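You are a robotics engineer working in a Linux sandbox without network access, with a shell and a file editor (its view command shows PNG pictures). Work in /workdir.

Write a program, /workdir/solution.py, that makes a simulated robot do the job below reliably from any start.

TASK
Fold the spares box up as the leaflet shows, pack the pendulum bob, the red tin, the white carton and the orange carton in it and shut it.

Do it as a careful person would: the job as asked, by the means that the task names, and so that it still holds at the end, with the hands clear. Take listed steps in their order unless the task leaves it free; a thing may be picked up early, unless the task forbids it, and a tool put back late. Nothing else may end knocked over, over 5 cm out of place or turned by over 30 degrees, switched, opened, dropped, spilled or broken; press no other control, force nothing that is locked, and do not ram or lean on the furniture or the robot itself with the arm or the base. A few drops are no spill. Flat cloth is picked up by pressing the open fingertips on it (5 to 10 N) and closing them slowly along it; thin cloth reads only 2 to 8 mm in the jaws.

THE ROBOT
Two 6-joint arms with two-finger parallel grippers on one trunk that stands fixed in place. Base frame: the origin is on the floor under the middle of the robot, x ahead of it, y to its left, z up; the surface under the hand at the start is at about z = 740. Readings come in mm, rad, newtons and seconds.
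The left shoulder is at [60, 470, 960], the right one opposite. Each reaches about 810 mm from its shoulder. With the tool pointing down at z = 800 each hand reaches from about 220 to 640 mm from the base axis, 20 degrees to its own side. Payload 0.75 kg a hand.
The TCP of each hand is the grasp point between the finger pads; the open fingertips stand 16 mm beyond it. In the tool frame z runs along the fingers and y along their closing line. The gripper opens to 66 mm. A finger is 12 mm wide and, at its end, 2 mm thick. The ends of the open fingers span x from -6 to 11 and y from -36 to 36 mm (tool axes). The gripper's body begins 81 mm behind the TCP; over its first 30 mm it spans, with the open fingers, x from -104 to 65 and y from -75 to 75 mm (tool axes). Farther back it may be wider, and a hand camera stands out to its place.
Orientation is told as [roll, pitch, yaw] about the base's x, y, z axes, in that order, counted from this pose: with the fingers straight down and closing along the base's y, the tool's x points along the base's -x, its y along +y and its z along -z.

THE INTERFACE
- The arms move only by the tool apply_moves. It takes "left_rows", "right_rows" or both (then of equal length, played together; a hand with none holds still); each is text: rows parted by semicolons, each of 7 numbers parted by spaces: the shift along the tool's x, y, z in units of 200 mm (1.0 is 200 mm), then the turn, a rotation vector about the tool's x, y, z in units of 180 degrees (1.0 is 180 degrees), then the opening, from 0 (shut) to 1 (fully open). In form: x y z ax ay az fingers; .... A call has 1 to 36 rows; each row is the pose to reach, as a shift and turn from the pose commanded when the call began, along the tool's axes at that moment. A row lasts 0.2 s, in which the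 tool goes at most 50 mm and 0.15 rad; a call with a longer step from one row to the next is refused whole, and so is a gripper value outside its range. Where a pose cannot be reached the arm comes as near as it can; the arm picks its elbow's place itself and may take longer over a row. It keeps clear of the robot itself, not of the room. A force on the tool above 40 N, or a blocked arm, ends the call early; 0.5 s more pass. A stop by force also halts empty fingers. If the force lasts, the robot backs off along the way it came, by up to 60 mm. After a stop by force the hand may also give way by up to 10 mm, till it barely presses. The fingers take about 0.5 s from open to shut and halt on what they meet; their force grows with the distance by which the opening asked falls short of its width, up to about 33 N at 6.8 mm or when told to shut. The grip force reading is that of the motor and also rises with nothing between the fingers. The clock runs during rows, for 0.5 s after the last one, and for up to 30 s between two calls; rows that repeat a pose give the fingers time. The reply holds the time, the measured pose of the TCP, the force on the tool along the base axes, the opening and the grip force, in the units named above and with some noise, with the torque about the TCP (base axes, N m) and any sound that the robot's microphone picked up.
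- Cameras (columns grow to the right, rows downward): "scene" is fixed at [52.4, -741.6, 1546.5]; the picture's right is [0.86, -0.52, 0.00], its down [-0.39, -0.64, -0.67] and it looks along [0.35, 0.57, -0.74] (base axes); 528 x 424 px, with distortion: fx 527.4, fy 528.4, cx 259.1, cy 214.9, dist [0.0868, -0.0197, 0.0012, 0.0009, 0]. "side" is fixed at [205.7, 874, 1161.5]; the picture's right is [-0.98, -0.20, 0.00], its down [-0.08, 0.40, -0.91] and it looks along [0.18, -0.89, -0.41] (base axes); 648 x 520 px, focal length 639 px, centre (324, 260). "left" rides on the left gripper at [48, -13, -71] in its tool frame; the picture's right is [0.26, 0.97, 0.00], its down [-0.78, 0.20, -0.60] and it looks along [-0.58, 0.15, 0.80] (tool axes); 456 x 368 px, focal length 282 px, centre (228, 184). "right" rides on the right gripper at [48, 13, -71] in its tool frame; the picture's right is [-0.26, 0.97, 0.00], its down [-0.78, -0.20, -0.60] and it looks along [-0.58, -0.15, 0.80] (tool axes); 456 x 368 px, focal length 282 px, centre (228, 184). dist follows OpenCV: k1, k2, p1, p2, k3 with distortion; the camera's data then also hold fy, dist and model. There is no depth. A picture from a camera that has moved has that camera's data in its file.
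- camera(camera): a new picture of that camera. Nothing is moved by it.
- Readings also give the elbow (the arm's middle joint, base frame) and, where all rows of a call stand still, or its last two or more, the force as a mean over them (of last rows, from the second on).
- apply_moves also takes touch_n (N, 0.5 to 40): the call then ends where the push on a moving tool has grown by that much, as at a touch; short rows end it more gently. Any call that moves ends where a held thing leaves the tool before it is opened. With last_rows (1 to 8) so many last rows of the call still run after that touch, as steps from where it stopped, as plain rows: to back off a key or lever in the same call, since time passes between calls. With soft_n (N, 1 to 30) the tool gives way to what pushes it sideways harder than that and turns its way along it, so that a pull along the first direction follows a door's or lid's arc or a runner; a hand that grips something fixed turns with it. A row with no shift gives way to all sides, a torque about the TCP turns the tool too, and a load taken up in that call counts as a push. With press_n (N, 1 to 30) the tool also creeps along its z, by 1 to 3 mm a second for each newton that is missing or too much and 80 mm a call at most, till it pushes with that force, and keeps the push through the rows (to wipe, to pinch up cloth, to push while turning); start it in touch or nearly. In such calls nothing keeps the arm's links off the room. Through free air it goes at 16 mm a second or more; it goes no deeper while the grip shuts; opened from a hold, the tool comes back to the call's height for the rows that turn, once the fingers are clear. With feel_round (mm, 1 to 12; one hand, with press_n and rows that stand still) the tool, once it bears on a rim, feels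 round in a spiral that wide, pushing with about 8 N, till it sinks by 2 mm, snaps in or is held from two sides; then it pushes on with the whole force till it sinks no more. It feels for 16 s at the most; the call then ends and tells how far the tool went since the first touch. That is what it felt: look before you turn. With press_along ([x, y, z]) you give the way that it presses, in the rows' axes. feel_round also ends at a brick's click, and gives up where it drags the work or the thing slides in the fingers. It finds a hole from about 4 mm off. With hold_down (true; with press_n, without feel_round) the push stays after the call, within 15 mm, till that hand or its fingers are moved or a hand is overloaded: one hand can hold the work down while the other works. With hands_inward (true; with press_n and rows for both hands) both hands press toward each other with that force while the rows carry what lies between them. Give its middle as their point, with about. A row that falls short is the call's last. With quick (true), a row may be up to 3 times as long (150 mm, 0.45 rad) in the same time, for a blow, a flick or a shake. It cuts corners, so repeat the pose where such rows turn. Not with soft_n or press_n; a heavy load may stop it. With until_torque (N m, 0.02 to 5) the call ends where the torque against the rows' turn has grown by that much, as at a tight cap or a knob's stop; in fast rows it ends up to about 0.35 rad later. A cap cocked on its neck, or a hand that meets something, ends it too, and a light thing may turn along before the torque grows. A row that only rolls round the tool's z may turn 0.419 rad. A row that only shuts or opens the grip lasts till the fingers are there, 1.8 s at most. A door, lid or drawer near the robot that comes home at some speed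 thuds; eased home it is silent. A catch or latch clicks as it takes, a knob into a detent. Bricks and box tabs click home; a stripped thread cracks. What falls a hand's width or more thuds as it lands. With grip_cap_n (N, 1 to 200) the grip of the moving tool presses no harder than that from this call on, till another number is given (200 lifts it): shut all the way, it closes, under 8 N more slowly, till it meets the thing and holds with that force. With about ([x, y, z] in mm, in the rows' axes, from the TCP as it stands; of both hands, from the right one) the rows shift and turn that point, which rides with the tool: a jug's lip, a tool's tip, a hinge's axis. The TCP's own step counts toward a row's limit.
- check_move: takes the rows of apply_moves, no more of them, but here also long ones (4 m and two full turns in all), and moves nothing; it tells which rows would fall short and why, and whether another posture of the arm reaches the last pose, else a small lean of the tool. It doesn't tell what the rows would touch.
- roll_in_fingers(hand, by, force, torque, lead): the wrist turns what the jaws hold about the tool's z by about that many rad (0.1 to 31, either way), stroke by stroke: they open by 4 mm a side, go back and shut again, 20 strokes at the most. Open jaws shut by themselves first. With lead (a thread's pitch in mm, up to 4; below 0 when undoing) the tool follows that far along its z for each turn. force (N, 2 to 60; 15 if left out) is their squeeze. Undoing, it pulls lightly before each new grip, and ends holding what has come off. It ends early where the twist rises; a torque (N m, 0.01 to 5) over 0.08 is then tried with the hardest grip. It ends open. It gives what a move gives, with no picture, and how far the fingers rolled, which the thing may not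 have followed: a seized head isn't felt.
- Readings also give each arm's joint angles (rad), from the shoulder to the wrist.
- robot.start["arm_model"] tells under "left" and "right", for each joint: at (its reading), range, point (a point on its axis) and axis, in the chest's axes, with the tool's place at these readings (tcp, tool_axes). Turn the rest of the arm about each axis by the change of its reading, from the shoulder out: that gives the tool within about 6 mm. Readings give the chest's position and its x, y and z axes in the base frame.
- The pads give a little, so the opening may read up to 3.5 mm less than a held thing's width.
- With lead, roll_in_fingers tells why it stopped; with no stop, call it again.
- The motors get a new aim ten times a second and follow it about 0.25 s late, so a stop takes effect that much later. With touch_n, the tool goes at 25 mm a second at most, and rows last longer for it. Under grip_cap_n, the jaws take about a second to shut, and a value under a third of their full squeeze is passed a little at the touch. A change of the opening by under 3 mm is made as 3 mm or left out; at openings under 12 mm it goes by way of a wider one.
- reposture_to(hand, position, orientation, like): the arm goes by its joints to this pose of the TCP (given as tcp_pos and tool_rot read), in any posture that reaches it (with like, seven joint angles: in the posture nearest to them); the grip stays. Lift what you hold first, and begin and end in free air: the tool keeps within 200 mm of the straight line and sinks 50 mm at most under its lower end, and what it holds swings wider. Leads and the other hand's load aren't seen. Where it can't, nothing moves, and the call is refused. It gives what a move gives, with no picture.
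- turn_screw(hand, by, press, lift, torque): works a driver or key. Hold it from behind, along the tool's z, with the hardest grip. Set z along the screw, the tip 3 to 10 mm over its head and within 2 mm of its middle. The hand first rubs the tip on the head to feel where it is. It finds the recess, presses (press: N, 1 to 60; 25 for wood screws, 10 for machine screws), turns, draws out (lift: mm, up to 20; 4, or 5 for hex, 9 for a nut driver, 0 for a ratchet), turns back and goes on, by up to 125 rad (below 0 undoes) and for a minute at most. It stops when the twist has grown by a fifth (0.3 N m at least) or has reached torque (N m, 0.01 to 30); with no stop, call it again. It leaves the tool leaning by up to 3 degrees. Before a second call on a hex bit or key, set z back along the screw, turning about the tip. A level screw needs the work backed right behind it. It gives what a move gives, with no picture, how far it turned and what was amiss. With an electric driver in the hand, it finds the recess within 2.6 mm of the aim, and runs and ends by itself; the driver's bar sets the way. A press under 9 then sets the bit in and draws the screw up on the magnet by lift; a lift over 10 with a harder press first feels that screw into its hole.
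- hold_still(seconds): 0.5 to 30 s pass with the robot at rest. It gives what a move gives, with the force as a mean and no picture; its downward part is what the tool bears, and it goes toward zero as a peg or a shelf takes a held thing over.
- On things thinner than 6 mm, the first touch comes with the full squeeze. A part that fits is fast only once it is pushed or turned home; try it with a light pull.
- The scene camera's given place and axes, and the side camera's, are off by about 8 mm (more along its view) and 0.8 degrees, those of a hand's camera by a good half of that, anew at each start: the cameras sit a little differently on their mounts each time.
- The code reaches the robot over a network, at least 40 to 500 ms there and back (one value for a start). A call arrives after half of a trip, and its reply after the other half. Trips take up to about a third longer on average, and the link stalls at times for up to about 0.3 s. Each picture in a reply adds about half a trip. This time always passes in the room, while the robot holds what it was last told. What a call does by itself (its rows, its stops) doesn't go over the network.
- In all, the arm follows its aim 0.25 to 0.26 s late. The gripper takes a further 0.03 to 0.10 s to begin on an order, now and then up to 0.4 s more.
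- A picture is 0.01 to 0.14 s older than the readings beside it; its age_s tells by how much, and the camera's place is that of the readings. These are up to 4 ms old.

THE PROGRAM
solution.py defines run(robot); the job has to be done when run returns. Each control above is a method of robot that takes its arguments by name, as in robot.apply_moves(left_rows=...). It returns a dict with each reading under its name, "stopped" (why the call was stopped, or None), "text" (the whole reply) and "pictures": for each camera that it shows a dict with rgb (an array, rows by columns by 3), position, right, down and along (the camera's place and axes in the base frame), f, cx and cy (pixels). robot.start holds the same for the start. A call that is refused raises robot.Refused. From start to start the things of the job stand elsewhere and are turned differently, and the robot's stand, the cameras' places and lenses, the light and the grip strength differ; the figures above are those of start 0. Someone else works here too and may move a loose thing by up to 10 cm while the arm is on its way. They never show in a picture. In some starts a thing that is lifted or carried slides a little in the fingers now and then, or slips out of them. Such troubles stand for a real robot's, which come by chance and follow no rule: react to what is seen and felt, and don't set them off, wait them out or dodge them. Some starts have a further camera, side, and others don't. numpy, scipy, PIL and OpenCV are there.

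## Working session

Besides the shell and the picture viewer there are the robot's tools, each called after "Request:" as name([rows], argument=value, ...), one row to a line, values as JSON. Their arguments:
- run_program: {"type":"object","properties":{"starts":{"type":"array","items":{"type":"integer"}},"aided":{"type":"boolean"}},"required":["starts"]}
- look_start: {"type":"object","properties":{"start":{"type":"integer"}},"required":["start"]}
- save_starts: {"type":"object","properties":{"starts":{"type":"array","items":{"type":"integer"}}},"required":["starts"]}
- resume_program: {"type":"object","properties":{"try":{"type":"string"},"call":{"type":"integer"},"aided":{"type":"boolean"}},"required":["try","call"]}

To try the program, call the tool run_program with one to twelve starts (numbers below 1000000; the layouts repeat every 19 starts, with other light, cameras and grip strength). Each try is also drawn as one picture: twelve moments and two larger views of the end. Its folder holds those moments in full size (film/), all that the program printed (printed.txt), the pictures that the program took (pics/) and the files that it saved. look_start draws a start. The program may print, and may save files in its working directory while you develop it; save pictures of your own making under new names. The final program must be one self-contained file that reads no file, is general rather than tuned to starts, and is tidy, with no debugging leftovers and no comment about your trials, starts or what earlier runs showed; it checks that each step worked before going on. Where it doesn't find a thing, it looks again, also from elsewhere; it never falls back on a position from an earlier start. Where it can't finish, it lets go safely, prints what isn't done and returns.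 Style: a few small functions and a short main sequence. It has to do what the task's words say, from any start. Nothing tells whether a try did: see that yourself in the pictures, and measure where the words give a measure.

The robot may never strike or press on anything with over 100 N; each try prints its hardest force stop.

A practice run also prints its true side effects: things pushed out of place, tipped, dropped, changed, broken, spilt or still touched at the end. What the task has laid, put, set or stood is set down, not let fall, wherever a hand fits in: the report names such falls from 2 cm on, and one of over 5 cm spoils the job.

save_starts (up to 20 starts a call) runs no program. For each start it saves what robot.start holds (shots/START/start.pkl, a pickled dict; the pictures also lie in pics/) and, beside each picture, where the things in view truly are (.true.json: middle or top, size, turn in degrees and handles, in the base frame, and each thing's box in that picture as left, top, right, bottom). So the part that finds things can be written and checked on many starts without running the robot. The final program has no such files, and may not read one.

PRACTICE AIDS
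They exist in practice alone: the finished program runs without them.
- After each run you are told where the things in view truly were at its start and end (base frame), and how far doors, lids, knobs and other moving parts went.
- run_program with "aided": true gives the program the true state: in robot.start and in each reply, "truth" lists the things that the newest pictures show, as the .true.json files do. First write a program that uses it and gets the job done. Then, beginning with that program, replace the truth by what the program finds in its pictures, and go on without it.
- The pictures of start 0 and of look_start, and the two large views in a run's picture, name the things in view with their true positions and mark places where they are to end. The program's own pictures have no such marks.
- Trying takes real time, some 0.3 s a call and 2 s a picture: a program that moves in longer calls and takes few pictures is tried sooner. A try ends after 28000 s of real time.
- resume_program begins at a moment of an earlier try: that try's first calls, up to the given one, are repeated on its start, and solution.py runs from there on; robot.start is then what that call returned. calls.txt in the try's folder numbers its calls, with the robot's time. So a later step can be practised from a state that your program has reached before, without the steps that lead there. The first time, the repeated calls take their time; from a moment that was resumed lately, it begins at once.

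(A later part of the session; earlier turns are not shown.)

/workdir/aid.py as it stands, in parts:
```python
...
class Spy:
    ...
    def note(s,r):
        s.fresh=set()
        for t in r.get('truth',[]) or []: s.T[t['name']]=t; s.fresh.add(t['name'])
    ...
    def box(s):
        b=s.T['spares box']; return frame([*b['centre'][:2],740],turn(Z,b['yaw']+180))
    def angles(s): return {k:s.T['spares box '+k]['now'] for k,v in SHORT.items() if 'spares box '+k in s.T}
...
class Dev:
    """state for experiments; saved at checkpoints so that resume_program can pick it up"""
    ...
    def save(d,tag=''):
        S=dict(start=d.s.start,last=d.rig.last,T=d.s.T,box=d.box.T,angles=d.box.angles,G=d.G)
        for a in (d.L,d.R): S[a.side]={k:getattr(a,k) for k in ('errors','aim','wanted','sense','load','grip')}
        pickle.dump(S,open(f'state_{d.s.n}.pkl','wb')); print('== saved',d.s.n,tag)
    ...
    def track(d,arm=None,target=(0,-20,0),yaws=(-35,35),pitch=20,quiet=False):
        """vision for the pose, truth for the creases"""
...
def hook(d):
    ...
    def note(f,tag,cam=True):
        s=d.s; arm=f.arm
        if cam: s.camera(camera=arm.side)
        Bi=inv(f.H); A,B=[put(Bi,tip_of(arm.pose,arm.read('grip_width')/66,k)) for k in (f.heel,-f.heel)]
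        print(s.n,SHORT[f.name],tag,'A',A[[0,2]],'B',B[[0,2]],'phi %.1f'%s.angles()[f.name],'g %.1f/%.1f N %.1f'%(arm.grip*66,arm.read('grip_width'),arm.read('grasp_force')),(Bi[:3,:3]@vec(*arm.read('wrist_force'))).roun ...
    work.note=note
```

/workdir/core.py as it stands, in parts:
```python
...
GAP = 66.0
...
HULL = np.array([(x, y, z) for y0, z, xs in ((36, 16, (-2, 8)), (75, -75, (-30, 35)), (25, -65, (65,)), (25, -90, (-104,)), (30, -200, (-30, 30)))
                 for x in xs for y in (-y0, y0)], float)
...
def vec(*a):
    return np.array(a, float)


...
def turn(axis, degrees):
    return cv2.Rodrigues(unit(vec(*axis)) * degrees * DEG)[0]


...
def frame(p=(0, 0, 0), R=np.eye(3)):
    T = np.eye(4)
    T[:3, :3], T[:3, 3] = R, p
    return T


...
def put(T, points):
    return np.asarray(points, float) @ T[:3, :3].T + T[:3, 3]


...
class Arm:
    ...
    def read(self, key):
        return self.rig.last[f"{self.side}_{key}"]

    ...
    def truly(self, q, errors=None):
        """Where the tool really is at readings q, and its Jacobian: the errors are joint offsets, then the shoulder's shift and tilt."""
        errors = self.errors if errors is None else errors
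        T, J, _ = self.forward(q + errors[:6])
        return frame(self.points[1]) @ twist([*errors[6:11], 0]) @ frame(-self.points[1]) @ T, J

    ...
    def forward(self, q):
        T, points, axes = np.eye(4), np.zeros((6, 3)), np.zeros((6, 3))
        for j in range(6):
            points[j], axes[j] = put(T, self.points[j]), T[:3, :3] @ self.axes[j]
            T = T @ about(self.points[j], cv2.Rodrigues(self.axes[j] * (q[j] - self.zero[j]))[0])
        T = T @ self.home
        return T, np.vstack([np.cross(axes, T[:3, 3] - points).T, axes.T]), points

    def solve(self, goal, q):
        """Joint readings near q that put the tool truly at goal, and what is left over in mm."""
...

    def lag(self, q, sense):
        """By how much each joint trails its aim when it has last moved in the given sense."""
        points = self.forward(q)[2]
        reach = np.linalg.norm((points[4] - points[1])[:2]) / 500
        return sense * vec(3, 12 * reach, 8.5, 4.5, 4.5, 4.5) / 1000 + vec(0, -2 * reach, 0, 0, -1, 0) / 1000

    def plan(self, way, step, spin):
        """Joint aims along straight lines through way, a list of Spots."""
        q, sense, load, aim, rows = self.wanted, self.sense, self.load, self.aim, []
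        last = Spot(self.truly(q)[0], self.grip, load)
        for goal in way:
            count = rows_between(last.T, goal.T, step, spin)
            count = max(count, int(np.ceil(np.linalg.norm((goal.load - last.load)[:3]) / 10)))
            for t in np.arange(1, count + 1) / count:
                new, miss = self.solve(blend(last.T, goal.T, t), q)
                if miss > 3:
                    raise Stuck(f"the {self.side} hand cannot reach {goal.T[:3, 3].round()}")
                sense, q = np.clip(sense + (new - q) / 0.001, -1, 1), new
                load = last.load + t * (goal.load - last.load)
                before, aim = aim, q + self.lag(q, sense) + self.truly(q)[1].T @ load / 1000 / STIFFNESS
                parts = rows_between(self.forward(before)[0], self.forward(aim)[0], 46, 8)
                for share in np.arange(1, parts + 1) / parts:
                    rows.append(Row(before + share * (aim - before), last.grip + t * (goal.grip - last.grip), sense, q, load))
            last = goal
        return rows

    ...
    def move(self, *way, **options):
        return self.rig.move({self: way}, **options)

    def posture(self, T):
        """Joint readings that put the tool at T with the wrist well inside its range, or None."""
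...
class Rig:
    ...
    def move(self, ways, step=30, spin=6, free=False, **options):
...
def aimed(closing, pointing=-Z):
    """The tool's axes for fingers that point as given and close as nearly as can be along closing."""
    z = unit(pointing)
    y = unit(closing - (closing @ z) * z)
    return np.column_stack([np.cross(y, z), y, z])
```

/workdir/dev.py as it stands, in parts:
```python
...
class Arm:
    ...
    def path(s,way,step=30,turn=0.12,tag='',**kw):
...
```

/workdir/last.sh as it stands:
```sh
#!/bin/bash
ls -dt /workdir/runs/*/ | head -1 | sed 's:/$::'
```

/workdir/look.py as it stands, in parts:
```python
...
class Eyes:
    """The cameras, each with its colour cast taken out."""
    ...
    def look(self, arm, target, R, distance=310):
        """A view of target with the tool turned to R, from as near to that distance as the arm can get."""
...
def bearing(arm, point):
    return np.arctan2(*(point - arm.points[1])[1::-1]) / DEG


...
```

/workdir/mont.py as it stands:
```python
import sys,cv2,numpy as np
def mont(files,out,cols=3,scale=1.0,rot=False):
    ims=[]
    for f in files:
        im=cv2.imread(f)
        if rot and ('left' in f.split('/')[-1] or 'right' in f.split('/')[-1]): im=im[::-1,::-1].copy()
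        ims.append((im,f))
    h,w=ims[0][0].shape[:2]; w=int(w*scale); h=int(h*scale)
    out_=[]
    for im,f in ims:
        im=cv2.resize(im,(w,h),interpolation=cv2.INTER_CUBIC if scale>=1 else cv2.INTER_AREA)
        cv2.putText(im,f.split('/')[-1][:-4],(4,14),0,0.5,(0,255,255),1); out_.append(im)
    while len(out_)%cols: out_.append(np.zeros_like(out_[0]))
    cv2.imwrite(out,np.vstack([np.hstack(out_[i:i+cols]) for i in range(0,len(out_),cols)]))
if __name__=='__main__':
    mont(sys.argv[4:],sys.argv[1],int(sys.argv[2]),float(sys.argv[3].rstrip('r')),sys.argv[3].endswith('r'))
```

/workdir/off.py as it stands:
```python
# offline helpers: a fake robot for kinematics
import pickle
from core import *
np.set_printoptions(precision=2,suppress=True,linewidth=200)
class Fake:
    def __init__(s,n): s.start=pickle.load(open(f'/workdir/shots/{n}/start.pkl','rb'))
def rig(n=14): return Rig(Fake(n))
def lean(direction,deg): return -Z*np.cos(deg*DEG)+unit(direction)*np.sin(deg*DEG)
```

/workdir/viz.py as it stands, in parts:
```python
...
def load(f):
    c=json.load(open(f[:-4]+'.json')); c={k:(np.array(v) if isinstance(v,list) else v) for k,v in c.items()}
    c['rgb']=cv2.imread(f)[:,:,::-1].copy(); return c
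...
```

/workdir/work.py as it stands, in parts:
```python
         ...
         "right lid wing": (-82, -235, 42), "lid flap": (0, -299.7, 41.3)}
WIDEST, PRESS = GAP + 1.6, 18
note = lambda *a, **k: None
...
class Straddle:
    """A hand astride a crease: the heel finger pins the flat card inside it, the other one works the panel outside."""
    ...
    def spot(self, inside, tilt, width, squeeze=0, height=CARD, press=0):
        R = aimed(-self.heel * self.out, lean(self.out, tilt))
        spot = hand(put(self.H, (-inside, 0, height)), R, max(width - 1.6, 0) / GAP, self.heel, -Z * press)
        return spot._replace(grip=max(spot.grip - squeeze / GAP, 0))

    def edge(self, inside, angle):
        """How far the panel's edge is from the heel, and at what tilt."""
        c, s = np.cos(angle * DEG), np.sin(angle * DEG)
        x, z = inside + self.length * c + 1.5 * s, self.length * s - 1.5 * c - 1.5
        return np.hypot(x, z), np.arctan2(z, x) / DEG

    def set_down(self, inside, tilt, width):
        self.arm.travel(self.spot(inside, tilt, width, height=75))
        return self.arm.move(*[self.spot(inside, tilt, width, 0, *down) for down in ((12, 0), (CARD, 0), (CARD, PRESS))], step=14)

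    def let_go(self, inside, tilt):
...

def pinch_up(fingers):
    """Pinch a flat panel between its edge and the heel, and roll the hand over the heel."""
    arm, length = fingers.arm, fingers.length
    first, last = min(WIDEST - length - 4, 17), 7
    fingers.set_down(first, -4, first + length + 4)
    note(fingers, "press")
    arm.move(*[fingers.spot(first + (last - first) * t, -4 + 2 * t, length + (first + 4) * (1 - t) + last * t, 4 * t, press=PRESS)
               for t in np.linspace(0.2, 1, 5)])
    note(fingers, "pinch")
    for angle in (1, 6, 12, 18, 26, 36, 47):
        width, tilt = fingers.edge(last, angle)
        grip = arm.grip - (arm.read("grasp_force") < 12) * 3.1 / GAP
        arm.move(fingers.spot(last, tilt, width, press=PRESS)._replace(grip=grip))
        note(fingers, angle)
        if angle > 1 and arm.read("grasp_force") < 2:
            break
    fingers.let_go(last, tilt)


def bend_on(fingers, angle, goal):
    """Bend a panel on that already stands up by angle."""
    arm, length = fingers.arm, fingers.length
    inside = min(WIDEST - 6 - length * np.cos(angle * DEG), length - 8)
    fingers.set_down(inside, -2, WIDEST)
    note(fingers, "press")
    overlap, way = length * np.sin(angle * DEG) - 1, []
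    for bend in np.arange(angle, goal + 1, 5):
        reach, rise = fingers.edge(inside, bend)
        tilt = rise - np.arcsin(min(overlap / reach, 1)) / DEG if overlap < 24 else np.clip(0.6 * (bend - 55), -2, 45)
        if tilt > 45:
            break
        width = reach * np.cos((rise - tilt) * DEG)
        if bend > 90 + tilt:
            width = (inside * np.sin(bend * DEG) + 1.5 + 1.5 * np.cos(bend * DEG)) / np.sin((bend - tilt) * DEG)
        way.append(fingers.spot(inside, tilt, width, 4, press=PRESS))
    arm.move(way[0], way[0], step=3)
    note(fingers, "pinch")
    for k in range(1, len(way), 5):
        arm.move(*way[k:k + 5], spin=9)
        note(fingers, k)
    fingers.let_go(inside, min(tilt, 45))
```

```bash
cd /workdir; cat fran.py; python3 fran.py 2>&1 | tail -30
```

```text
from dev import *
import cv2
np.set_printoptions(precision=3)
for s in (14,3):
  d=pickle.load(open(f'runs/009_start{s}/fr.pkl','rb'))
  for side in('right','left'):
    K=Kin(d['model'][side]); E=[e for e in d['data'] if e['side']==side][:60]; Q=[];T=[];DQ=[];G=[]
    for e in E:
        r=e['r']; q=A(*r[side+'_joint angles'])[[0,1,3,4,5,6]]; p,R,J,P=K.fk(q,True); W=J[3:].T
        qm,_=K.ik(A(*r[side+'_tcp_pos']),rpy2R(r[side+'_tool_rot']),q)
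        qc,err=K.ik(e['p'],e['R'],q)
        if err>1 or q[4]<0.3: continue
        tau=J.T@np.r_[A(*r[side+'_wrist_force'])/1000,r[side+'_ft_torque']]
        coms=[(1,(P[1]+P[2])/2,0.8),(2,(P[2]+P[3])/2,0.5),(3,(P[3]+P[4])/2,0.4),(4,(P[4]+P[5])/2,0.1),(5,p-R[:,2]*95-R[:,0]*12,0.8)]
        G.append(np.array([sum(np.cross(cm-P[j],[0,0,-9.81*m])@W[j] for k,cm,m in coms if k>=j) for j in range(6)])/1000)
        Q.append(qc-qm); T.append(-tau); DQ.append(q-e['q0'])
    Q,T,DQ,G=map(np.array,(Q,T,DQ,G)); print(s,side,len(Q))
    for j in range(6):
        X=np.c_[T[:,j],G[:,j],np.ones(len(Q))]; k=np.linalg.lstsq(X,Q[:,j],rcond=1e-4)[0]; m=abs(DQ[:,j])>0.01
        X2=np.c_[np.sign(DQ[m,j]),G[m,j],np.ones(m.sum())]; k2=np.linalg.lstsq(X2,Q[m,j],rcond=1e-4)[0]
        print('  j',j,'mrad/Nm,grav,const',k*1000,'res %.1f'%(1000*np.std(Q[:,j]-X@k)),'| sign,grav,const',k2*1000,'res %.1f'%(1000*np.std(Q[m,j]-X2@k2)),'Tfric %.2f G %.1f'%(np.mean(T[m,j]*np.sign(DQ[m,j])),G[:,j].mean()))
14 right 55
  j 0 mrad/Nm,grav,const [4.805 0.    0.686] res 2.9 | sign,grav,const [ 3.207  0.    -0.343] res 1.5 Tfric 0.13 G 0.0
  j 1 mrad/Nm,grav,const [ 4.329  1.1   -8.78 ] res 10.0 | sign,grav,const [11.28  -1.359  6.721] res 2.5 Tfric 0.12 G 6.4
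  j 2 mrad/Nm,grav,const [ 2.513 -0.224  0.843] res 2.8 | sign,grav,const [ 8.473 -0.582  1.607] res 2.5 Tfric 3.10 G 3.5
  j 3 mrad/Nm,grav,const [ 8.369 -3.364  0.265] res 7.1 | sign,grav,const [ 4.713 13.777  1.109] res 6.5 Tfric 0.03 G 0.0
  j 4 mrad/Nm,grav,const [-1.222 -9.449  3.03 ] res 5.3 | sign,grav,const [ 4.998 -8.243  2.525] res 3.3 Tfric -0.50 G 0.2
  j 5 mrad/Nm,grav,const [-44.164 -34.13   -0.06 ] res 6.5 | sign,grav,const [  5.345 148.871  -0.886] res 5.0 Tfric -0.02 G -0.0
14 left 56
  j 0 mrad/Nm,grav,const [4.458 0.    0.269] res 2.5 | sign,grav,const [3.034 0.    0.481] res 1.8 Tfric 0.32 G 0.0
  j 1 mrad/Nm,grav,const [ 4.674  0.884 -6.664] res 9.7 | sign,grav,const [12.67  -1.925  9.589] res 2.4 Tfric 0.24 G 6.8
  j 2 mrad/Nm,grav,const [ 2.704  2.352 -8.366] res 3.1 | sign,grav,const [ 8.553  1.072 -3.556] res 2.3 Tfric 2.94 G 3.6
  j 3 mrad/Nm,grav,const [ -1.619 -50.191  -1.339] res 8.0 | sign,grav,const [  6.478 -14.175  -1.97 ] res 7.5 Tfric 0.03 G 0.0
  j 4 mrad/Nm,grav,const [ -1.591 -16.473   0.967] res 4.5 | sign,grav,const [ 4.477 -8.39  -0.603] res 3.7 Tfric -0.98 G 0.3
  j 5 mrad/Nm,grav,const [-43.173  -0.188   0.951] res 7.0 | sign,grav,const [  4.509 -70.649   0.815] res 7.0 Tfric -0.04 G -0.0
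3 right 55
  j 0 mrad/Nm,grav,const [2.445 0.    0.34 ] res 3.0 | sign,grav,const [2.224 0.    0.074] res 2.1 Tfric 0.08 G 0.0
  j 1 mrad/Nm,grav,const [ 8.025  0.304 -1.682] res 8.1 | sign,grav,const [11.392 -2.242 12.625] res 2.4 Tfric 0.33 G 6.4
  j 2 mrad/Nm,grav,const [ 2.479  2.528 -7.247] res 2.8 | sign,grav,const [ 7.079  1.878 -5.202] res 2.3 Tfric 2.67 G 3.5
  j 3 mrad/Nm,grav,const [ 11.745 -25.673  -4.088] res 7.6 | sign,grav,const [  3.801 -17.797  -3.603] res 7.1 Tfric 0.02 G 0.0
  j 4 mrad/Nm,grav,const [ -1.054 -10.145   0.109] res 5.2 | sign,grav,const [  4.61  -10.341  -0.069] res 3.6 Tfric -0.49 G 0.2
  j 5 mrad/Nm,grav,const [ -26.454 -171.286    3.579] res 7.9 | sign,grav,const [   3.083 -120.843    3.698] res 7.0 Tfric -0.03 G -0.0
3 left 56
  j 0 mrad/Nm,grav,const [ 2.364  0.    -0.086] res 2.7 | sign,grav,const [ 2.392  0.    -0.046] res 1.9 Tfric 0.19 G 0.0
  j 1 mrad/Nm,grav,const [ 3.627  1.212 -9.369] res 10.2 | sign,grav,const [12.736 -2.071 11.057] res 2.5 Tfric 0.18 G 6.8
  j 2 mrad/Nm,grav,const [ 2.684  1.262 -4.748] res 3.3 | sign,grav,const [ 9.33   0.291 -1.13 ] res 2.8 Tfric 3.22 G 3.6
  j 3 mrad/Nm,grav,const [  1.441 -23.579   4.671] res 8.1 | sign,grav,const [ 5.021 15.756  4.776] res 7.5 Tfric 0.04 G 0.0
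  j 4 mrad/Nm,grav,const [ -1.315 -22.048   3.066] res 4.6 | sign,grav,const [  4.788 -12.3     0.682] res 3.4 Tfric -0.95 G 0.3
  j 5 mrad/Nm,grav,const [-38.853  74.034  -1.093] res 6.6 | sign,grav,const [ 4.24  88.446 -2.012] res 5.6 Tfric -0.03 G -0.0
```

```bash
cd /workdir; python3 - <<'E'
s=open('core.py').read()
s=s.replace('''    def lag(self, q, sense):
        """By how much each joint trails its aim when it has last moved in the given sense."""
        points = self.forward(q)[2]
        reach = np.linalg.norm((points[4] - points[1])[:2]) / 500
        return sense * vec(3, 12 * reach, 8.5, 4.5, 4.5, 4.5) / 1000 + vec(0, -2 * reach, 0, 0, -1, 0) / 1000
''','''    def lag(self, q, sense, press=0):
        """By how much each joint trails its aim when it has last moved in the given sense; pressing down takes weight off the gears."""
        points = self.forward(q)[2]
        reach, borne = np.linalg.norm((points[4] - points[1])[:2]) / 500, max(0.2, abs(1 - press / 14))
        return sense * vec(3, 12 * reach * borne, 8.5 * borne, 4.5, 4.5, 4.5) / 1000 + vec(0, -2 * reach, 0, 0, -1, 0) / 1000
''').replace("aim, q + self.lag(q, sense) +","aim, q + self.lag(q, sense, -load[2]) +")
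open('core.py','w').write(s)
E
cat > solution.py <<'E'
import sys; sys.path.insert(0,'/workdir')
from aid import *
from work import *
@guard
def run(s):
    d=Dev(s,('026_start14',41)); R,L=d.R,d.L; hook(d)
    for name in ('left lid wing','lid flap'):
      for k in range(4):
        a=d.box.angles[name]; f=Straddle(R,d.box,name)
        if a>88: break
        pinch_up(f) if a<6 else bend_on(f,a,170)
        d.track(target=(0,-200,0)); d.save()
E
```

```text
(no output)
```

Request:
resume_program(try="026_start14", call=41, aided=true)

```text
start 14: the program ran to its end; ended at 255 s after 160 calls; force stops 1, the hardest at 40 N; side effects: none; picture: runs/036_start14/film.png
truly, at the start (base frame, mm): spares box middle [365.0, -130.0, 741.0], turned 171.0 degrees; pendulum bob middle [343.0, 99.0, 749.0], turned -134.0 degrees; spares box inside top [365.0, -131.0, 743.0], turned 171.0 degrees; red tin middle [439.0, 160.0, 749.0], turned 12.0 degrees; white carton middle [322.0, 244.0, 749.0], turned 73.0 degrees; orange carton middle [583.0, -30.0, 750.0], turned -1.0 degrees; spares box right side middle [255.0, -112.0, 741.0], turned to 0.0 degrees (shut 90.0, open 0.0); spares box back wall middle [348.0, -240.0, 741.0], turned to -0.0 degrees (shut 90.0, open 0.0); spares box front wall middle [382.0, -20.0, 741.0], turned to -0.0 degrees (shut 90.0, open 0.0); spares box right back ear middle [238.0, -222.0, 741.0], turned to 0.0 degrees (shut 90.0, open 0.0); spares box left side middle [475.0, -147.0, 741.0], turned to 0.0 degrees (shut 90.0, open 0.0); spares box right front ear middle [273.0, -1.0, 741.0], turned to -0.0 degrees (shut 90.0, open 0.0); spares box wall top middle [387.0, 8.0, 741.0], turned to -0.0 degrees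 (shut 90.0, open 0.0); spares box left back ear middle [458.0, -256.0, 741.0], turned to 0.0 degrees (shut 90.0, open 0.0); spares box inner wall middle [391.0, 35.0, 741.0], turned to 0.0 degrees (shut 90.0, open 0.0); spares box left front ear middle [492.0, -36.0, 741.0], turned to -0.0 degrees (shut 90.0, open 0.0)
truly, at the end (base frame, mm): spares box middle [386.0, -112.0, 742.0], turned 172.0 degrees; pendulum bob middle [344.0, 108.0, 749.0], turned -132.0 degrees; spares box inside top [386.0, -113.0, 743.0], turned 172.0 degrees; red tin middle [439.0, 160.0, 749.0], turned 12.0 degrees; white carton middle [322.0, 244.0, 749.0], turned 73.0 degrees; orange carton middle [583.0, -30.0, 750.0], turned -1.0 degrees; pendulum spider middle [452.0, 330.0, 765.0], turned -92.0 degrees; spares box lid flap middle [345.0, -407.0, 762.0], turned to 89.8 degrees (shut 90.0, open 0.0); spares box right lid wing middle [256.0, -316.0, 742.0], turned to 0.6 degrees (shut 90.0, open 0.0); spares box lid middle [356.0, -327.0, 741.0], turned to 0.0 degrees (shut 90.0, open 0.0); spares box left lid wing middle [438.0, -341.0, 760.0], turned to 86.0 degrees (shut 90.0, open 0.0); spares box right back ear middle [261.0, -206.0, 742.0], turned to 0.3 degrees (shut 90.0, open 0.0); spares box back wall middle [371.0, -222.0, 742.0], turned to -0.0 degrees (shut 90.0, open 0.0); spares box inner wall middle [409.0, 53.0, 742.0], turned to -0.0 degrees (shut 90.0, open 0.0); spares box wall top middle [405.0, 26.0, 742.0], turned to -0.0 degrees (shut 90.0, open 0.0); spares box right front ear middle [291.0, 15.0, 742.0], turned to 0.3 degrees (shut 90.0, open 0.0)
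truly, parts that move: spares box right side turns from 90 (shut) to 0 (open) degrees: 0 at the start, 0 to 0.1 on the way, 0.1 at the end; spares box back wall turns from 90 (shut) to 0 (open) degrees: -0 at the start, -0.3 to -0 on the way, -0 at the end; spares box front wall turns from 90 (shut) to 0 (open) degrees: -0 at the start, -0 to -0 on the way, -0 at the end; spares box right back ear turns from 90 (shut) to 0 (open) degrees: 0 at the start, 0 to 0.3 on the way, 0.3 at the end; spares box left side turns from 90 (shut) to 0 (open) degrees: 0 at the start, 0 to 0.2 on the way, 0.1 at the end; spares box right front ear turns from 90 (shut) to 0 (open) degrees: -0 at the start, -0 to 0.4 on the way, 0.3 at the end; spares box wall top turns from 90 (shut) to 0 (open) degrees: -0 at the start, -0 to -0 on the way, -0 at the end; spares box left back ear turns from 90 (shut) to 0 (open) degrees: 0 at the start, 0 to 0.4 on the way, 0.3 at the end
```

```bash
cd /workdir; cat $(./last.sh)/log.txt
```

```text
44 LW press A [-17.9   3.3] B [45.1 -1. ] phi 0.0 g 61.4/61.6 N 0.0 [-5 -1 19] 397 -143 1  
46 LW pinch A [-5.8  1.9] B [41.3  0.3] phi 2.0 g 43.4/45.6 N 7.1 [ 9  1 16] 397 -143 1  
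48 LW 1 A [-4.6  2.1] B [40.5  0. ] phi 1.6 g 40.3/43.5 N 9.4 [-5 -2 13] 397 -143 1  
50 LW 6 A [-2.3  2.1] B [38.6  3.4] phi 6.1 g 37.2/39.4 N 5.9 [10  2 12] 396 -142 1  
52 LW 12 A [-2.1  2.7] B [38.1  7.6] phi 11.1 g 34.1/38.9 N 14.4 [12  3 11] 396 -142 1  
54 LW 18 A [-1.5  3.2] B [37.4 11.3] phi 15.6 g 34.1/38.1 N 12.5 [13  3  8] 396 -142 0  
56 LW 26 A [-2.6  3.5] B [35.  16.1] phi 22.0 g 34.1/38.1 N 12.0 [13  4  8] 395 -142 0  
58 LW 36 A [-1.9  4.5] B [29.3 20.6] phi 5.7 g 34.1/33.5 N 0.1 [6 2 3] 395 -142 0  
60 LW open A [-12.    9.5] B [47.9 40.7] phi 5.7 g 66.0/65.9 N 0.1 [-1 -2 -2] 390 -139 -2 
 65 track [ 0.4 -0.5  0.4 -0.  -0.   0.3] 364 {'LW': -1.1} box 390 -139 -2 | LW=5.7
== saved 65 
68 LW press A [-15.3   3.1] B [46.6 -1. ] phi 5.7 g 61.4/60.5 N 0.1 [-2  1 20] 390 -139 -2 
70 LW pinch A [-5.7  2.2] B [41.4  0.4] phi 7.2 g 43.4/45.6 N 8.1 [ 6  2 14] 391 -139 -2 
72 LW 1 A [-3.7  2.2] B [41.1  0.4] phi 7.5 g 40.3/43.2 N 8.4 [-7 -2 15] 391 -139 -2 
74 LW 6 A [-1.3  2.9] B [40.   4.2] phi 12.0 g 37.2/39.7 N 7.9 [ 7  2 14] 390 -138 -2 
76 LW 12 A [-0.2  2.6] B [39.   7.2] phi 17.0 g 34.1/37.8 N 13.5 [10  3 11] 390 -138 -2 
78 LW 18 A [-0.6  3.1] B [37.9 11.3] phi 22.4 g 34.1/37.8 N 12.6 [12  3  9] 390 -138 -2 
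80 LW 26 A [-1.   2.8] B [36.3 15.4] phi 28.7 g 34.1/37.8 N 12.8 [11  4  8] 390 -138 -2 
82 LW 36 A [-1.1  4.5] B [34.6 21.1] phi 34.9 g 34.1/37.8 N 12.6 [8 3 3] 389 -138 -2 
84 LW 47 A [-3.3  5.1] B [28.8 27.3] phi 43.9 g 34.1/37.5 N 11.3 [5 1 9] 390 -138 -3 
86 LW open A [-7.1  9. ] B [47.7 48.4] phi 18.3 g 66.0/65.9 N 0.0 [-1  1 -3] 388 -139 -3 
 91 track [-0.3 -1.3 -0.1 -0.1  0.  -0.5] 365 {'LW': -0.2} box 388 -139 -3 | LW=18.3
== saved 91 
94 LW press A [-21.8   2.3] B [45.7 -0. ] phi 18.3 g 66.0/65.9 N 0.0 [ 1  1 21] 388 -139 -3 
96 LW pinch A [-19.4   2.5] B [40.4  0.7] phi 19.2 g 56.1/58.3 N 7.8 [ 4  0 17] 389 -139 -3 
98 LW 1 A [-18.    2.5] B [35.6 16.2] phi 44.1 g 52.6/53.7 N 2.3 [10  2 11] 389 -139 -3 
100 LW 6 A [-18.2   4.3] B [22.9 28. ] phi 64.9 g 46.5/45.9 N 0.0 [9 1 5] 389 -139 -4 
102 LW 11 A [-20.2   2.7] B [10.3 30.9] phi 77.9 g 40.1/40.0 N 0.4 [ 9  2 12] 387 -139 -5 
104 LW open A [-24.9   7.6] B [22.9 54.8] phi 38.1 g 66.0/65.6 N 0.0 [ -3   0 -10] 381 -136 -7 
109 track [-0.8 -1.3 -0.1 -0.   0.   0.2] 381 {'LW': 0.6} box 381 -136 -7 | LW=38.1
== saved 109 
112 LW press A [-28.3   2.5] B [39.1 -0.1] phi 38.1 g 66.0/65.9 N 1.3 [ 1  1 22] 381 -136 -7 
114 LW pinch A [-25.8   3.2] B [32.9  0.5] phi 38.8 g 56.1/57.2 N 3.5 [ 0 -1  4] 383 -136 -7 stopped in row 2 (right hand): the force on the tool passed 
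116 LW 1 A [-23.3   2.1] B [25.1  6.4] phi 60.7 g 46.1/47.0 N 1.7 [ 5  1 21] 383 -136 -7 
118 LW 6 A [-21.2   3.8] B [15.4 17.4] phi 87.9 g 37.7/37.5 N 0.3 [ 0  0 14] 383 -136 -7 
120 LW 11 A [-22.7   3.4] B [-0.  18.9] phi 114.2 g 27.0/25.9 N 0.0 [ 7  1 14] 383 -136 -7 
122 LW 16 A [-22.1   3. ] B [-12.1  12.8] phi 146.2 g 13.9/12.4 N 0.3 [ 8  2 18] 383 -136 -7 
124 LW 21 A [-19.9   4.9] B [-14.   10.9] phi 152.6 g 3.9/6.8 N 18.2 [ 9  1 20] 383 -136 -7 
126 LW 26 A [-20.1   4.4] B [-14.4  10.2] phi 152.8 g 1.5/6.5 N 19.2 [ 9  1 21] 383 -136 -7 
128 LW open A [-31.2   4.7] B [16.8 52.2] phi 86.1 g 66.0/65.9 N 0.0 [ -4  -1 -10] 381 -136 -8 
133 track [ 0.3 -0.4  0.6 -0.  -0.   0.4] 395 {'LW': 0.8} box 381 -136 -8 | LW=86.1
== saved 133 
136 FL press A [-15.6   4.1] B [45.2 -0.1] phi 0.6 g 60.7/59.4 N 0.1 [ 1 -4 17] 381 -136 -8 
138 FL pinch A [-5.2  2.5] B [42.3  1. ] phi 1.8 g 42.7/45.9 N 10.2 [ 1  1 13] 381 -136 -8 
140 FL 1 A [-2.8  2.8] B [41.5  0.7] phi 1.0 g 39.6/42.7 N 9.1 [ 1  2 15] 381 -136 -8 
142 FL 6 A [-0.7  2.3] B [41.1  3.7] phi 5.7 g 36.5/40.2 N 12.0 [ 3 -2 14] 381 -135 -8 
144 FL 12 A [0.3 2.6] B [40.5  7.4] phi 10.6 g 36.5/38.9 N 8.6 [ 4 -4 14] 381 -135 -8 
146 FL 18 A [1.7 3.5] B [39.4 11.5] phi 15.9 g 33.4/37.0 N 13.4 [ 4 -4 11] 381 -135 -8 
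148 FL 26 A [0.8 3.6] B [37.3 16.1] phi 22.8 g 33.4/37.0 N 13.3 [ 6 -4 15] 381 -135 -8 
150 FL 36 A [-0.   3.9] B [34.3 21.6] phi 31.2 g 33.4/37.0 N 13.4 [ 7 -6 16] 381 -135 -8 
152 FL 47 A [-0.   4.1] B [30.9 27.2] phi 40.6 g 33.4/37.0 N 12.9 [ 8 -6 19] 381 -135 -8 
154 FL open A [-7.6  8.2] B [45.7 49.6] phi 16.1 g 66.0/65.9 N 0.1 [-6  6 -8] 384 -128 -8 
159 track [ 1.  -1.3  0.2 -0.   0.   0.3] 396 {'LW': 0.4, 'FL': 0.1} box 384 -128 -8 | LW=86.1 FL=16.1
== saved 159 
162 FL press A [-21.9   2.6] B [45.5  0.2] phi 16.1 g 66.0/65.9 N 0.1 [ 0 -1 14] 384 -128 -8 
164 FL pinch A [-18.9   2.4] B [41.   0.4] phi 16.3 g 56.1/58.3 N 7.7 [ 3 -5 13] 384 -130 -8 
166 FL 1 A [-17.7   2.9] B [35.8 16.7] phi 41.5 g 52.8/53.7 N 3.4 [ 4 -6 17] 384 -130 -8 
168 FL 6 A [-16.7   3.1] B [25.4 27.6] phi 63.7 g 47.0/47.2 N 1.4 [ 7 -7 20] 384 -130 -8 
170 FL 11 A [-11.6   4.1] B [18.4 33.2] phi 71.9 g 40.7/40.2 N 0.1 [ 1 -2  3] 384 -127 -8 stopped in row 4 (right hand): the held thing left the tool;
172 FL open A [-12.9   4.2] B [17.5 33.8] phi 70.9 g 66.0/40.8 N 0.1 [-2  0  1] 385 -125 -8 stopped in row 1 (right hand): the held thing left the tool;
177 track [-0.8 -0.2  0.3  0.   0.  -0.2] 394 {'LW': 0.6, 'FL': -0.2} box 389 -117 -8 | LW=86.0 FL=37.3
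== saved 177 
180 FL press A [-27.1   2.6] B [40.4  0.6] phi 37.3 g 66.0/65.9 N 0.2 [ 0  1 13] 389 -117 -8 
182 FL pinch A [-23.8   2.5] B [34.2  0.8] phi 37.7 g 56.1/56.4 N 1.7 [ 3 -2 13] 388 -119 -8 
184 FL 1 A [-22.8   2.6] B [24.2  6.6] phi 62.1 g 46.2/45.6 N 0.8 [ 4 -6 16] 388 -119 -8 
186 FL 6 A [-22.8   2.8] B [14.3 16. ] phi 86.8 g 37.9/37.8 N 0.0 [ 6 -6 15] 388 -119 -8 
188 FL 11 A [-23.2   3.2] B [-0.2 18.7] phi 113.3 g 27.4/26.2 N 0.1 [ 8 -7 20] 388 -120 -8 
190 FL 16 A [-22.8   2.8] B [-12.4  13. ] phi 147.4 g 14.3/13.0 N 0.1 [ 8 -7 22] 388 -120 -8 
192 FL 21 A [-21.8   2.7] B [-14.9   9.6] phi 159.1 g 4.3/8.1 N 23.6 [13 -9 27] 388 -120 -8 
194 FL 26 A [-22.1   3. ] B [-15.3   9.9] phi 159.1 g 1.9/8.1 N 23.9 [13 -8 29] 388 -120 -8 
196 FL open A [-28.5   8.3] B [18.4 56.9] phi 89.8 g 66.0/65.9 N 0.1 [-8  7 -9] 386 -113 -8 
201 track [-0.3 -0.3  0.6  0.  -0.   0.3] 388 {'LW': 0.6, 'FL': -0.4} box 386 -112 -8 | LW=86.0 FL=89.8
== saved 201 
```

```bash
cd /workdir; grep -n -i "held\|stopped" runs/036_start14/calls.txt | cut -c1-400 | head; sed -n '110,116p' runs/036_start14/calls.txt | cut -c1-200; python3 mont.py v/a.png 4 0.8r $(ls runs/036_start14/pics/*right.png | sed -n '3p;5p;8p;9p;30p;33p;36p;37p')
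```

```text
110 154.4 s apply_moves
111 156.6 s apply_moves
112 156.8 s camera
113 157.7 s apply_moves
114 157.8 s camera
115 159.7 s apply_moves
116 159.9 s camera
```

View /workdir/v/a.png

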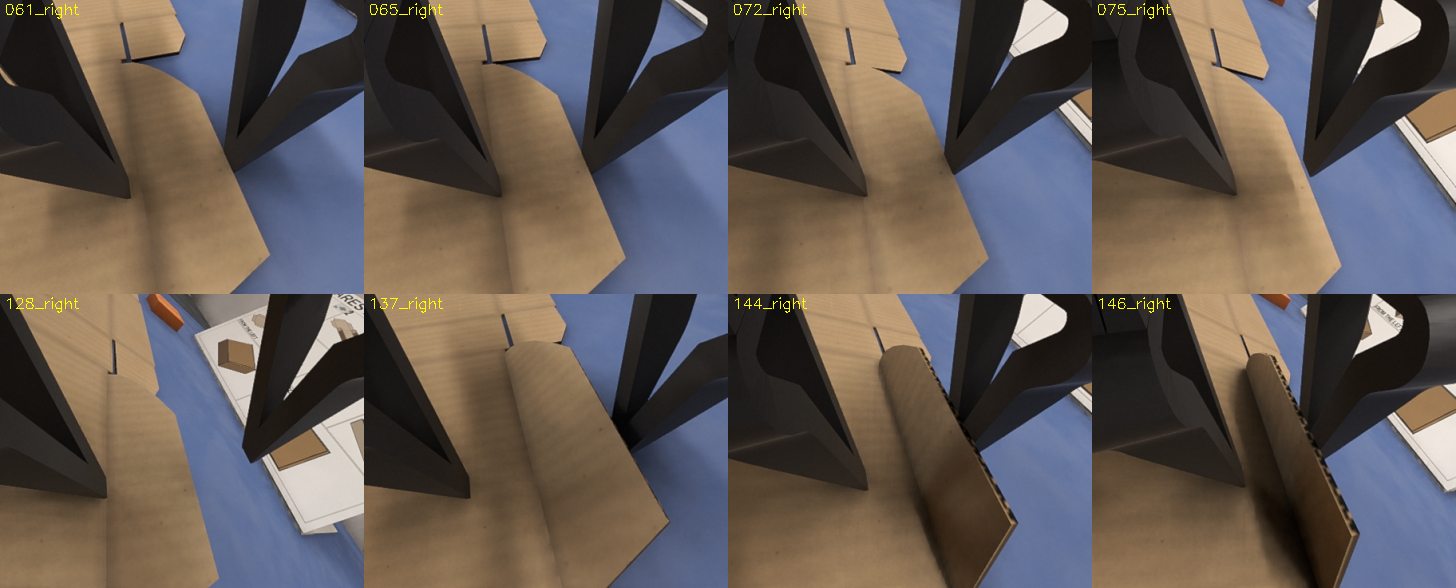

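```bash
cd /workdir; python3 - <<'E'
s=open('work.py').read()
old=s[s.index('def pinch_up'):s.index('def bend_on')]
new='''def pinch_up(fingers, press=24, last=3, top=50):
    """Pinch a flat panel between its edge and the heel, and roll the hand over the heel, which slides as the fingers shut."""
    arm, length = fingers.arm, fingers.length
    first = min(WIDEST - length - 4, 21)
    fingers.set_down(first, -4, first + length + 4)
    note(fingers, "press")
    way = [fingers.spot(first, -4, first + length + 2, press=12), fingers.spot(first, -3.5, first + length, 0, press=12),
           fingers.spot(first - 1, -3, first + length - 1, 2, press=18), fingers.spot(first - 3, -2.5, first + length - 3, 2.5, press=press)]
    arm.move(*way)
    note(fingers, "pinch")
    way = []
    for t in np.linspace(0, 1, 13)[1:]:
        inside = (first - 3) * (1 - t) + last * t
        width, tilt = fingers.edge(inside, top * t + 1)
        way.append(fingers.spot(inside, tilt, width, 2.5, press=press))
    for k in (0, 4, 8):
        arm.move(*way[k:k + 4])
        note(fingers, "roll")
    fingers.let_go(last, tilt)


'''
s=s.replace(old,new).replace("WIDEST, PRESS = GAP + 1.6, 18","WIDEST, PRESS = GAP + 1.6, 20").replace("(CARD, PRESS))], step=14)","(CARD, 12))], step=14)")
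open('work.py','w').write(s)
s=open('aid.py').read()
s=s.replace("(d.rig.last['stopped'] or '')[:60])","(d.rig.last['stopped'] or '')[:300])")
open('aid.py','w').write(s)
E
cat > solution.py <<'E'
import sys; sys.path.insert(0,'/workdir')
from aid import *
from work import *
@guard
def run(s):
    d=Dev(s,('026_start14',41)); R,L=d.R,d.L; hook(d)
    for name in ('left side','right side','left lid wing','right lid wing','lid flap'):
        pinch_up(Straddle(R,d.box,name))
        d.track(target=(0,-100,0)); d.save()
E
```

```text
(no output)
```

Request:
resume_program(try="026_start14", call=41, aided=true)

```text
start 14: the program ran to its end; ended at 98 s after 18 calls; force stops 0; side effects: wp inner is still touched; wp back is still touched; picture: runs/037_start14/film.png
truly, at the start (base frame, mm): spares box middle [365.0, -130.0, 741.0], turned 171.0 degrees; pendulum bob middle [343.0, 99.0, 749.0], turned -134.0 degrees; spares box inside top [365.0, -131.0, 743.0], turned 171.0 degrees; red tin middle [439.0, 160.0, 749.0], turned 12.0 degrees; white carton middle [322.0, 244.0, 749.0], turned 73.0 degrees; orange carton middle [583.0, -30.0, 750.0], turned -1.0 degrees; spares box right side middle [255.0, -112.0, 741.0], turned to 0.0 degrees (shut 90.0, open 0.0); spares box back wall middle [348.0, -240.0, 741.0], turned to -0.0 degrees (shut 90.0, open 0.0); spares box front wall middle [382.0, -20.0, 741.0], turned to -0.0 degrees (shut 90.0, open 0.0); spares box right back ear middle [238.0, -222.0, 741.0], turned to 0.0 degrees (shut 90.0, open 0.0); spares box left side middle [475.0, -147.0, 741.0], turned to 0.0 degrees (shut 90.0, open 0.0); spares box right front ear middle [273.0, -1.0, 741.0], turned to -0.0 degrees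 (shut 90.0, open 0.0); spares box wall top middle [387.0, 8.0, 741.0], turned to -0.0 degrees (shut 90.0, open 0.0); spares box left back ear middle [458.0, -256.0, 741.0], turned to 0.0 degrees (shut 90.0, open 0.0); spares box inner wall middle [391.0, 35.0, 741.0], turned to 0.0 degrees (shut 90.0, open 0.0); spares box left front ear middle [492.0, -36.0, 741.0], turned to -0.0 degrees (shut 90.0, open 0.0)
truly, at the end (base frame, mm): spares box middle [231.0, -80.0, 806.0], turned 176.0 degrees; pendulum bob middle [343.0, 99.0, 749.0], turned -134.0 degrees; spares box inside top [231.0, -81.0, 807.0], turned 176.0 degrees; red tin middle [439.0, 160.0, 749.0], turned 12.0 degrees; white carton middle [322.0, 244.0, 749.0], turned 73.0 degrees; orange carton middle [583.0, -30.0, 750.0], turned -1.0 degrees; spares box lid flap middle [242.0, -386.0, 871.0], turned to 1.0 degrees (shut 90.0, open 0.0); spares box lid middle [231.0, -292.0, 837.0], turned to 21.1 degrees (shut 90.0, open 0.0); spares box left lid wing middle [320.0, -301.0, 790.0], turned to -1.1 degrees (shut 90.0, open 0.0); spares box right lid wing middle [142.0, -288.0, 885.0], turned to -0.8 degrees (shut 90.0, open 0.0); pendulum spider middle [452.0, 330.0, 765.0], turned -92.0 degrees; spares box back wall middle [224.0, -191.0, 809.0], turned to -0.6 degrees (shut 90.0, open 0.0); spares box left back ear middle [322.0, -198.0, 758.0], turned to 0.7 degrees (shut 90.0, open 0.0); spares box inner wall middle [240.0, 86.0, 800.0], turned to -0.2 degrees (shut 90.0, open 0.0); spares box right back ear middle [126.0, -183.0, 861.0], turned to 0.5 degrees (shut 90.0, open 0.0); spares box wall top middle [239.0, 59.0, 801.0], turned to -0.3 degrees (shut 90.0, open 0.0)
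truly, parts that move: spares box right side turns from 90 (shut) to 0 (open) degrees: 0 at the start, 0 to 0.1 on the way, 0.1 at the end; spares box back wall turns from 90 (shut) to 0 (open) degrees: -0 at the start, -5.1 to 0.2 on the way, -0.6 at the end; spares box front wall turns from 90 (shut) to 0 (open) degrees: -0 at the start, -0 to 0.1 on the way, 0.1 at the end; spares box right back ear turns from 90 (shut) to 0 (open) degrees: 0 at the start, 0 to 0.5 on the way, 0.5 at the end; spares box left side turns from 90 (shut) to 0 (open) degrees: 0 at the start, 0 to 16.6 on the way, 3.8 at the end; spares box right front ear turns from 90 (shut) to 0 (open) degrees: -0 at the start, -0 to -0 on the way, 0 at the end; spares box wall top turns from 90 (shut) to 0 (open) degrees: -0 at the start, -0.3 to -0 on the way, -0.3 at the end; spares box left back ear turns from 90 (shut) to 0 (open) degrees: 0 at the start, 0 to 2.7 on the way, 0.7 at the end
```

```bash
cd /workdir; cat $(./last.sh)/log.txt
```

```text
44 LS press A [-14.8   5.1] B [51.4  0.5] phi -0.0 g 66.0/64.8 N 0.0 [-5 -4 14] 397 -143 1  
46 LS pinch A [-9.5  2.8] B [49.1  0.6] phi 0.2 g 56.5/57.0 N 4.7 [11  7 17] 397 -143 1  
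48 LS roll A [-9.  3.] B [47.6 14.6] phi 16.6 g 53.2/56.2 N 6.9 [12  8 15] 397 -143 1  
50 LS roll A [-8.   3.3] B [37.4 26.5] phi 3.8 g 49.6/49.4 N 0.1 [ 7  8 15] 395 -143 1  
52 LS roll A [-7.6  3.8] B [25.2 35.9] phi 3.8 g 46.3/44.3 N 0.0 [-3 -2 27] 395 -143 1  
54 LS open A [-8.6  7.7] B [38.8 55.3] phi 3.8 g 66.0/65.6 N 0.6 [ 1  3 -8] 395 -144 1  
 59 track [-13.2  -4.9   0.1  -0.    0.    3.7] 72 {'LS': 0.3, 'LID': 0.2, 'LW': -1.2} box 231 -80 -4 t28 z806 | LS~3.8 LID=21.1 LW=-1.1
== saved 59 
Traceback (most recent call last):
  File "/workdir/aid.py", line 36, in run
    try: f(Spy(robot))
         ~^^^^^^^^^^^^
  File "solution.py", line 8, in run
    pinch_up(Straddle(R,d.box,name))
    ~~~~~~~~^^^^^^^^^^^^^^^^^^^^^^^^
  File "/workdir/work.py", line 56, in pinch_up
    fingers.set_down(first, -4, first + length + 4)
    ~~~~~~~~~~~~~~~~^^^^^^^^^^^^^^^^^^^^^^^^^^^^^^^
  File "/workdir/work.py", line 40, in set_down
    self.arm.travel(self.spot(inside, tilt, width, height=75))
    ~~~~~~~~~~~~~~~^^^^^^^^^^^^^^^^^^^^^^^^^^^^^^^^^^^^^^^^^^^
  File "/workdir/core.py", line 191, in travel
    raise Stuck(f"the {self.side} hand cannot reach {spot.T[:3, 3].round()}")
core.Stuck: the right hand cannot reach [ 104. -103.  829.]
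```

```bash
cd /workdir; cat runs/037_start14/calls.txt | tail -9; ls runs/037_start14/film runs/037_start14/pics; python3 mont.py v/a.png 3 0.9 $(ls runs/037_start14/film/*.png | tail -8 | head -6)
```

```text
51 86.9 s apply_moves
52 87.1 s camera
53 89.2 s apply_moves
54 89.3 s camera
55 90.7 s apply_moves
56 94.7 s apply_moves
57 94.9 s camera
58 97.8 s apply_moves
59 98.0 s camera
runs/037_start14/film:
00_75s.png
01_75s.png
02_82s.png
03_82s.png
04_82s.png
05_87s.png
06_87s.png
07_95s.png
08_95s.png
09_95s.png
10_98s.png
11_98s.png

runs/037_start14/pics:
055_right.json
055_right.png
058_right.json
058_right.png
061_right.json
061_right.png
063_right.json
063_right.png
065_right.json
065_right.png
068_right.json
068_right.png
070_right.json
070_right.png
074_right.json
074_right.png
076_right.json
076_right.png
```

View /workdir/v/a.png

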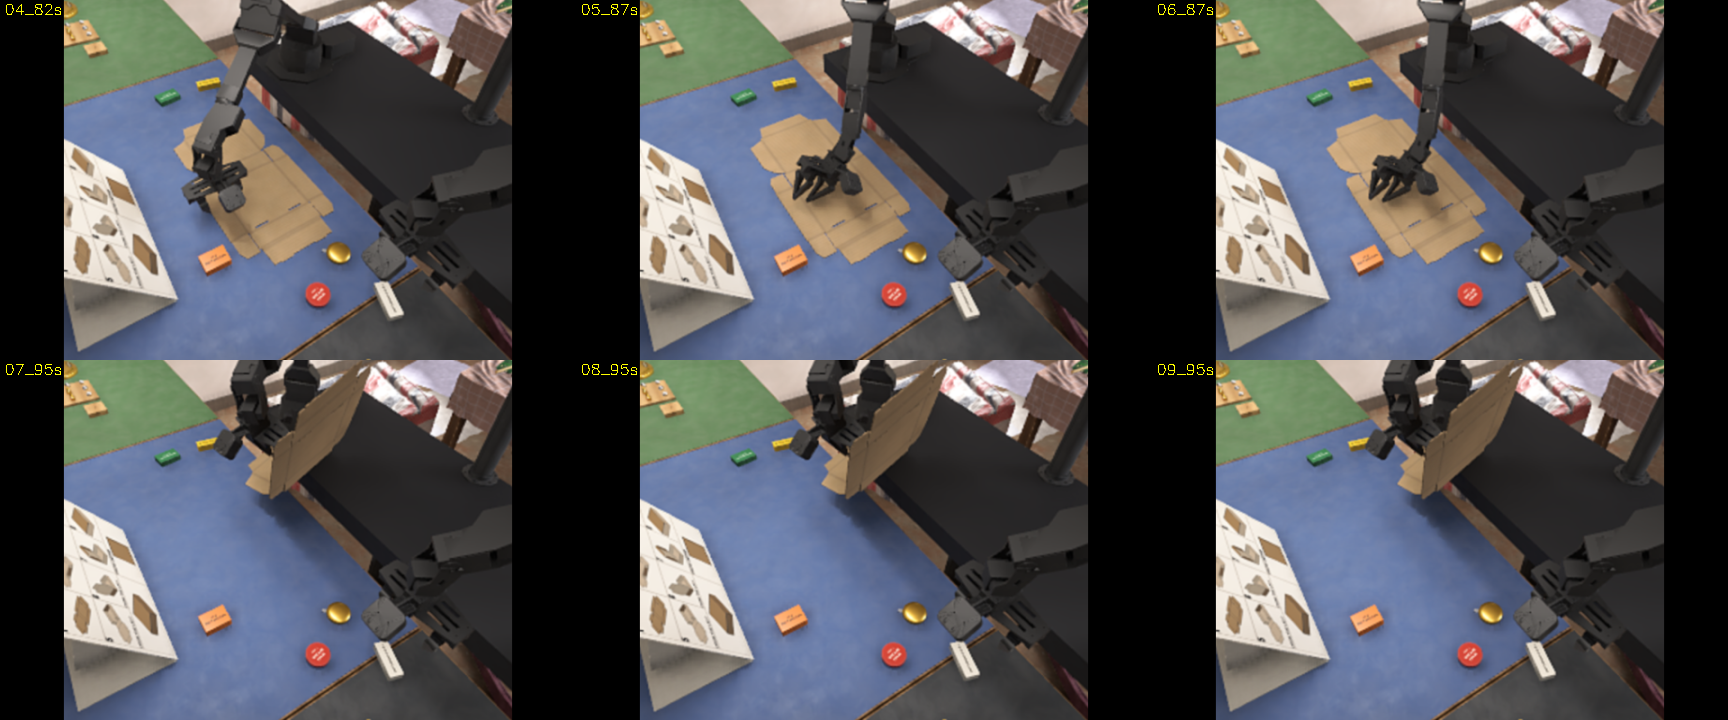

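```bash
cd /workdir; python3 - <<'E'
import sys,json; sys.path.insert(0,'/workdir')
from off import *
from work import *
r=rig(); a=r.right
S=pickle.load(open('runs/026_start14/state_41.pkl','rb')); a.errors=S['right']['errors']
box=Box(S['box']); f=Straddle(a,box,'left side'); print(f.heel)
up=f.spot(7,45.5,WIDEST,height=9)
print(a.posture(up.T))
T=frame(Z*55)@up.T@frame(-Z*25); q=a.posture(up.T); q,m=a.solve(T,q); print(q,m,T[:3,3])
for n in (70,74,76): print(json.load(open(f'runs/037_start14/pics/{n:03d}_right.json')))
a.aim=a.wanted=q
class Stop(Exception):pass
def mv(*legs,**k):
    for row in a.plan(legs,40,7.5): print(row.wanted,a.truly(row.wanted)[0][:3,3],put(a.truly(row.wanted)[0],HULL)[:,2].min().round())
    raise Stop
a.move=mv
e=Eyes(r); t=box.at(0,-100,0)
try: e.look(a,t,turn(Z,bearing(a,t)-35)@turn(Y,20)@aimed(Y),330)
except Stop: pass
E
```

```text
1
[ 0.86  0.66  1.82 -1.5   0.49  0.58]
[ 0.89  0.46  1.87 -1.27  0.55  0.33] 0.0011371048985048427 [ 464.2  -161.43  856.85]
{'position': [413.4, -194.2, 819.0], 'right': [-0.7122, 0.2398, -0.6598], 'down': [-0.3119, 0.7339, 0.6033], 'along': [0.6289, 0.6355, -0.4479], 'f': 282.0, 'cx': 228.0, 'cy': 184.0, 'age_s': 0.028}
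{'position': [282.2, -187.0, 1050.8], 'right': [0.1897, 0.9818, -0.0104], 'down': [0.9082, -0.1714, 0.3817], 'along': [0.3729, -0.0818, -0.9242], 'f': 282.0, 'cx': 228.0, 'cy': 184.0, 'age_s': 0.036}
{'position': [286.7, -303.7, 1048.3], 'right': [-0.7938, 0.5886, -0.1534], 'down': [0.5289, 0.7924, 0.3036], 'along': [0.3004, 0.1599, -0.9403], 'f': 282.0, 'cx': 228.0, 'cy': 184.0, 'age_s': 0.055}
[ 0.91  0.45  1.85 -1.16  0.62  0.33] [ 456.36 -163.93  863.17] 826.0
[ 0.93  0.44  1.83 -1.06  0.7   0.35] [ 448.51 -166.43  869.5 ] 833.0
[ 0.94  0.43  1.8  -0.97  0.77  0.38] [ 440.67 -168.93  875.82] 840.0
[ 0.95  0.42  1.77 -0.89  0.84  0.42] [ 432.83 -171.42  882.14] 847.0
[ 0.96  0.41  1.74 -0.81  0.92  0.46] [ 424.98 -173.92  888.47] 854.0
[ 0.96  0.41  1.71 -0.74  0.98  0.51] [ 417.14 -176.42  894.79] 861.0
[ 0.95  0.4   1.67 -0.64  1.06  0.52] [ 407.73 -179.41  902.38] 870.0
[ 0.94  0.38  1.64 -0.54  1.13  0.54] [ 398.32 -182.41  909.97] 879.0
[ 0.92  0.37  1.61 -0.45  1.19  0.57] [ 388.91 -185.4   917.56] 888.0
[ 0.9   0.36  1.59 -0.36  1.25  0.61] [ 379.49 -188.4   925.15] 898.0
[ 0.87  0.34  1.57 -0.28  1.31  0.65] [ 370.08 -191.4   932.74] 908.0
[ 0.84  0.33  1.56 -0.18  1.36  0.65] [ 360.67 -194.39  940.33] 917.0
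[ 0.81  0.31  1.55 -0.09  1.4   0.66] [ 351.26 -197.39  947.92] 927.0
[0.77 0.29 1.56 0.   1.44 0.67] [ 341.85 -200.38  955.51] 936.0
[0.74 0.27 1.57 0.09 1.48 0.69] [ 332.44 -203.38  963.1 ] 946.0
[0.7  0.25 1.59 0.18 1.51 0.7 ] [ 323.02 -206.38  970.69] 955.0
[0.7  0.25 1.59 0.18 1.51 0.7 ] [ 323.02 -206.38  970.69] 955.0
```

```bash
cd /workdir; P=runs/037_start14/pics; python3 mont.py v/a.png 3 1.2r $P/063_right.png $P/065_right.png $P/068_right.png $P/070_right.png $P/074_right.png $P/076_right.png
```

```text
(no output)
```

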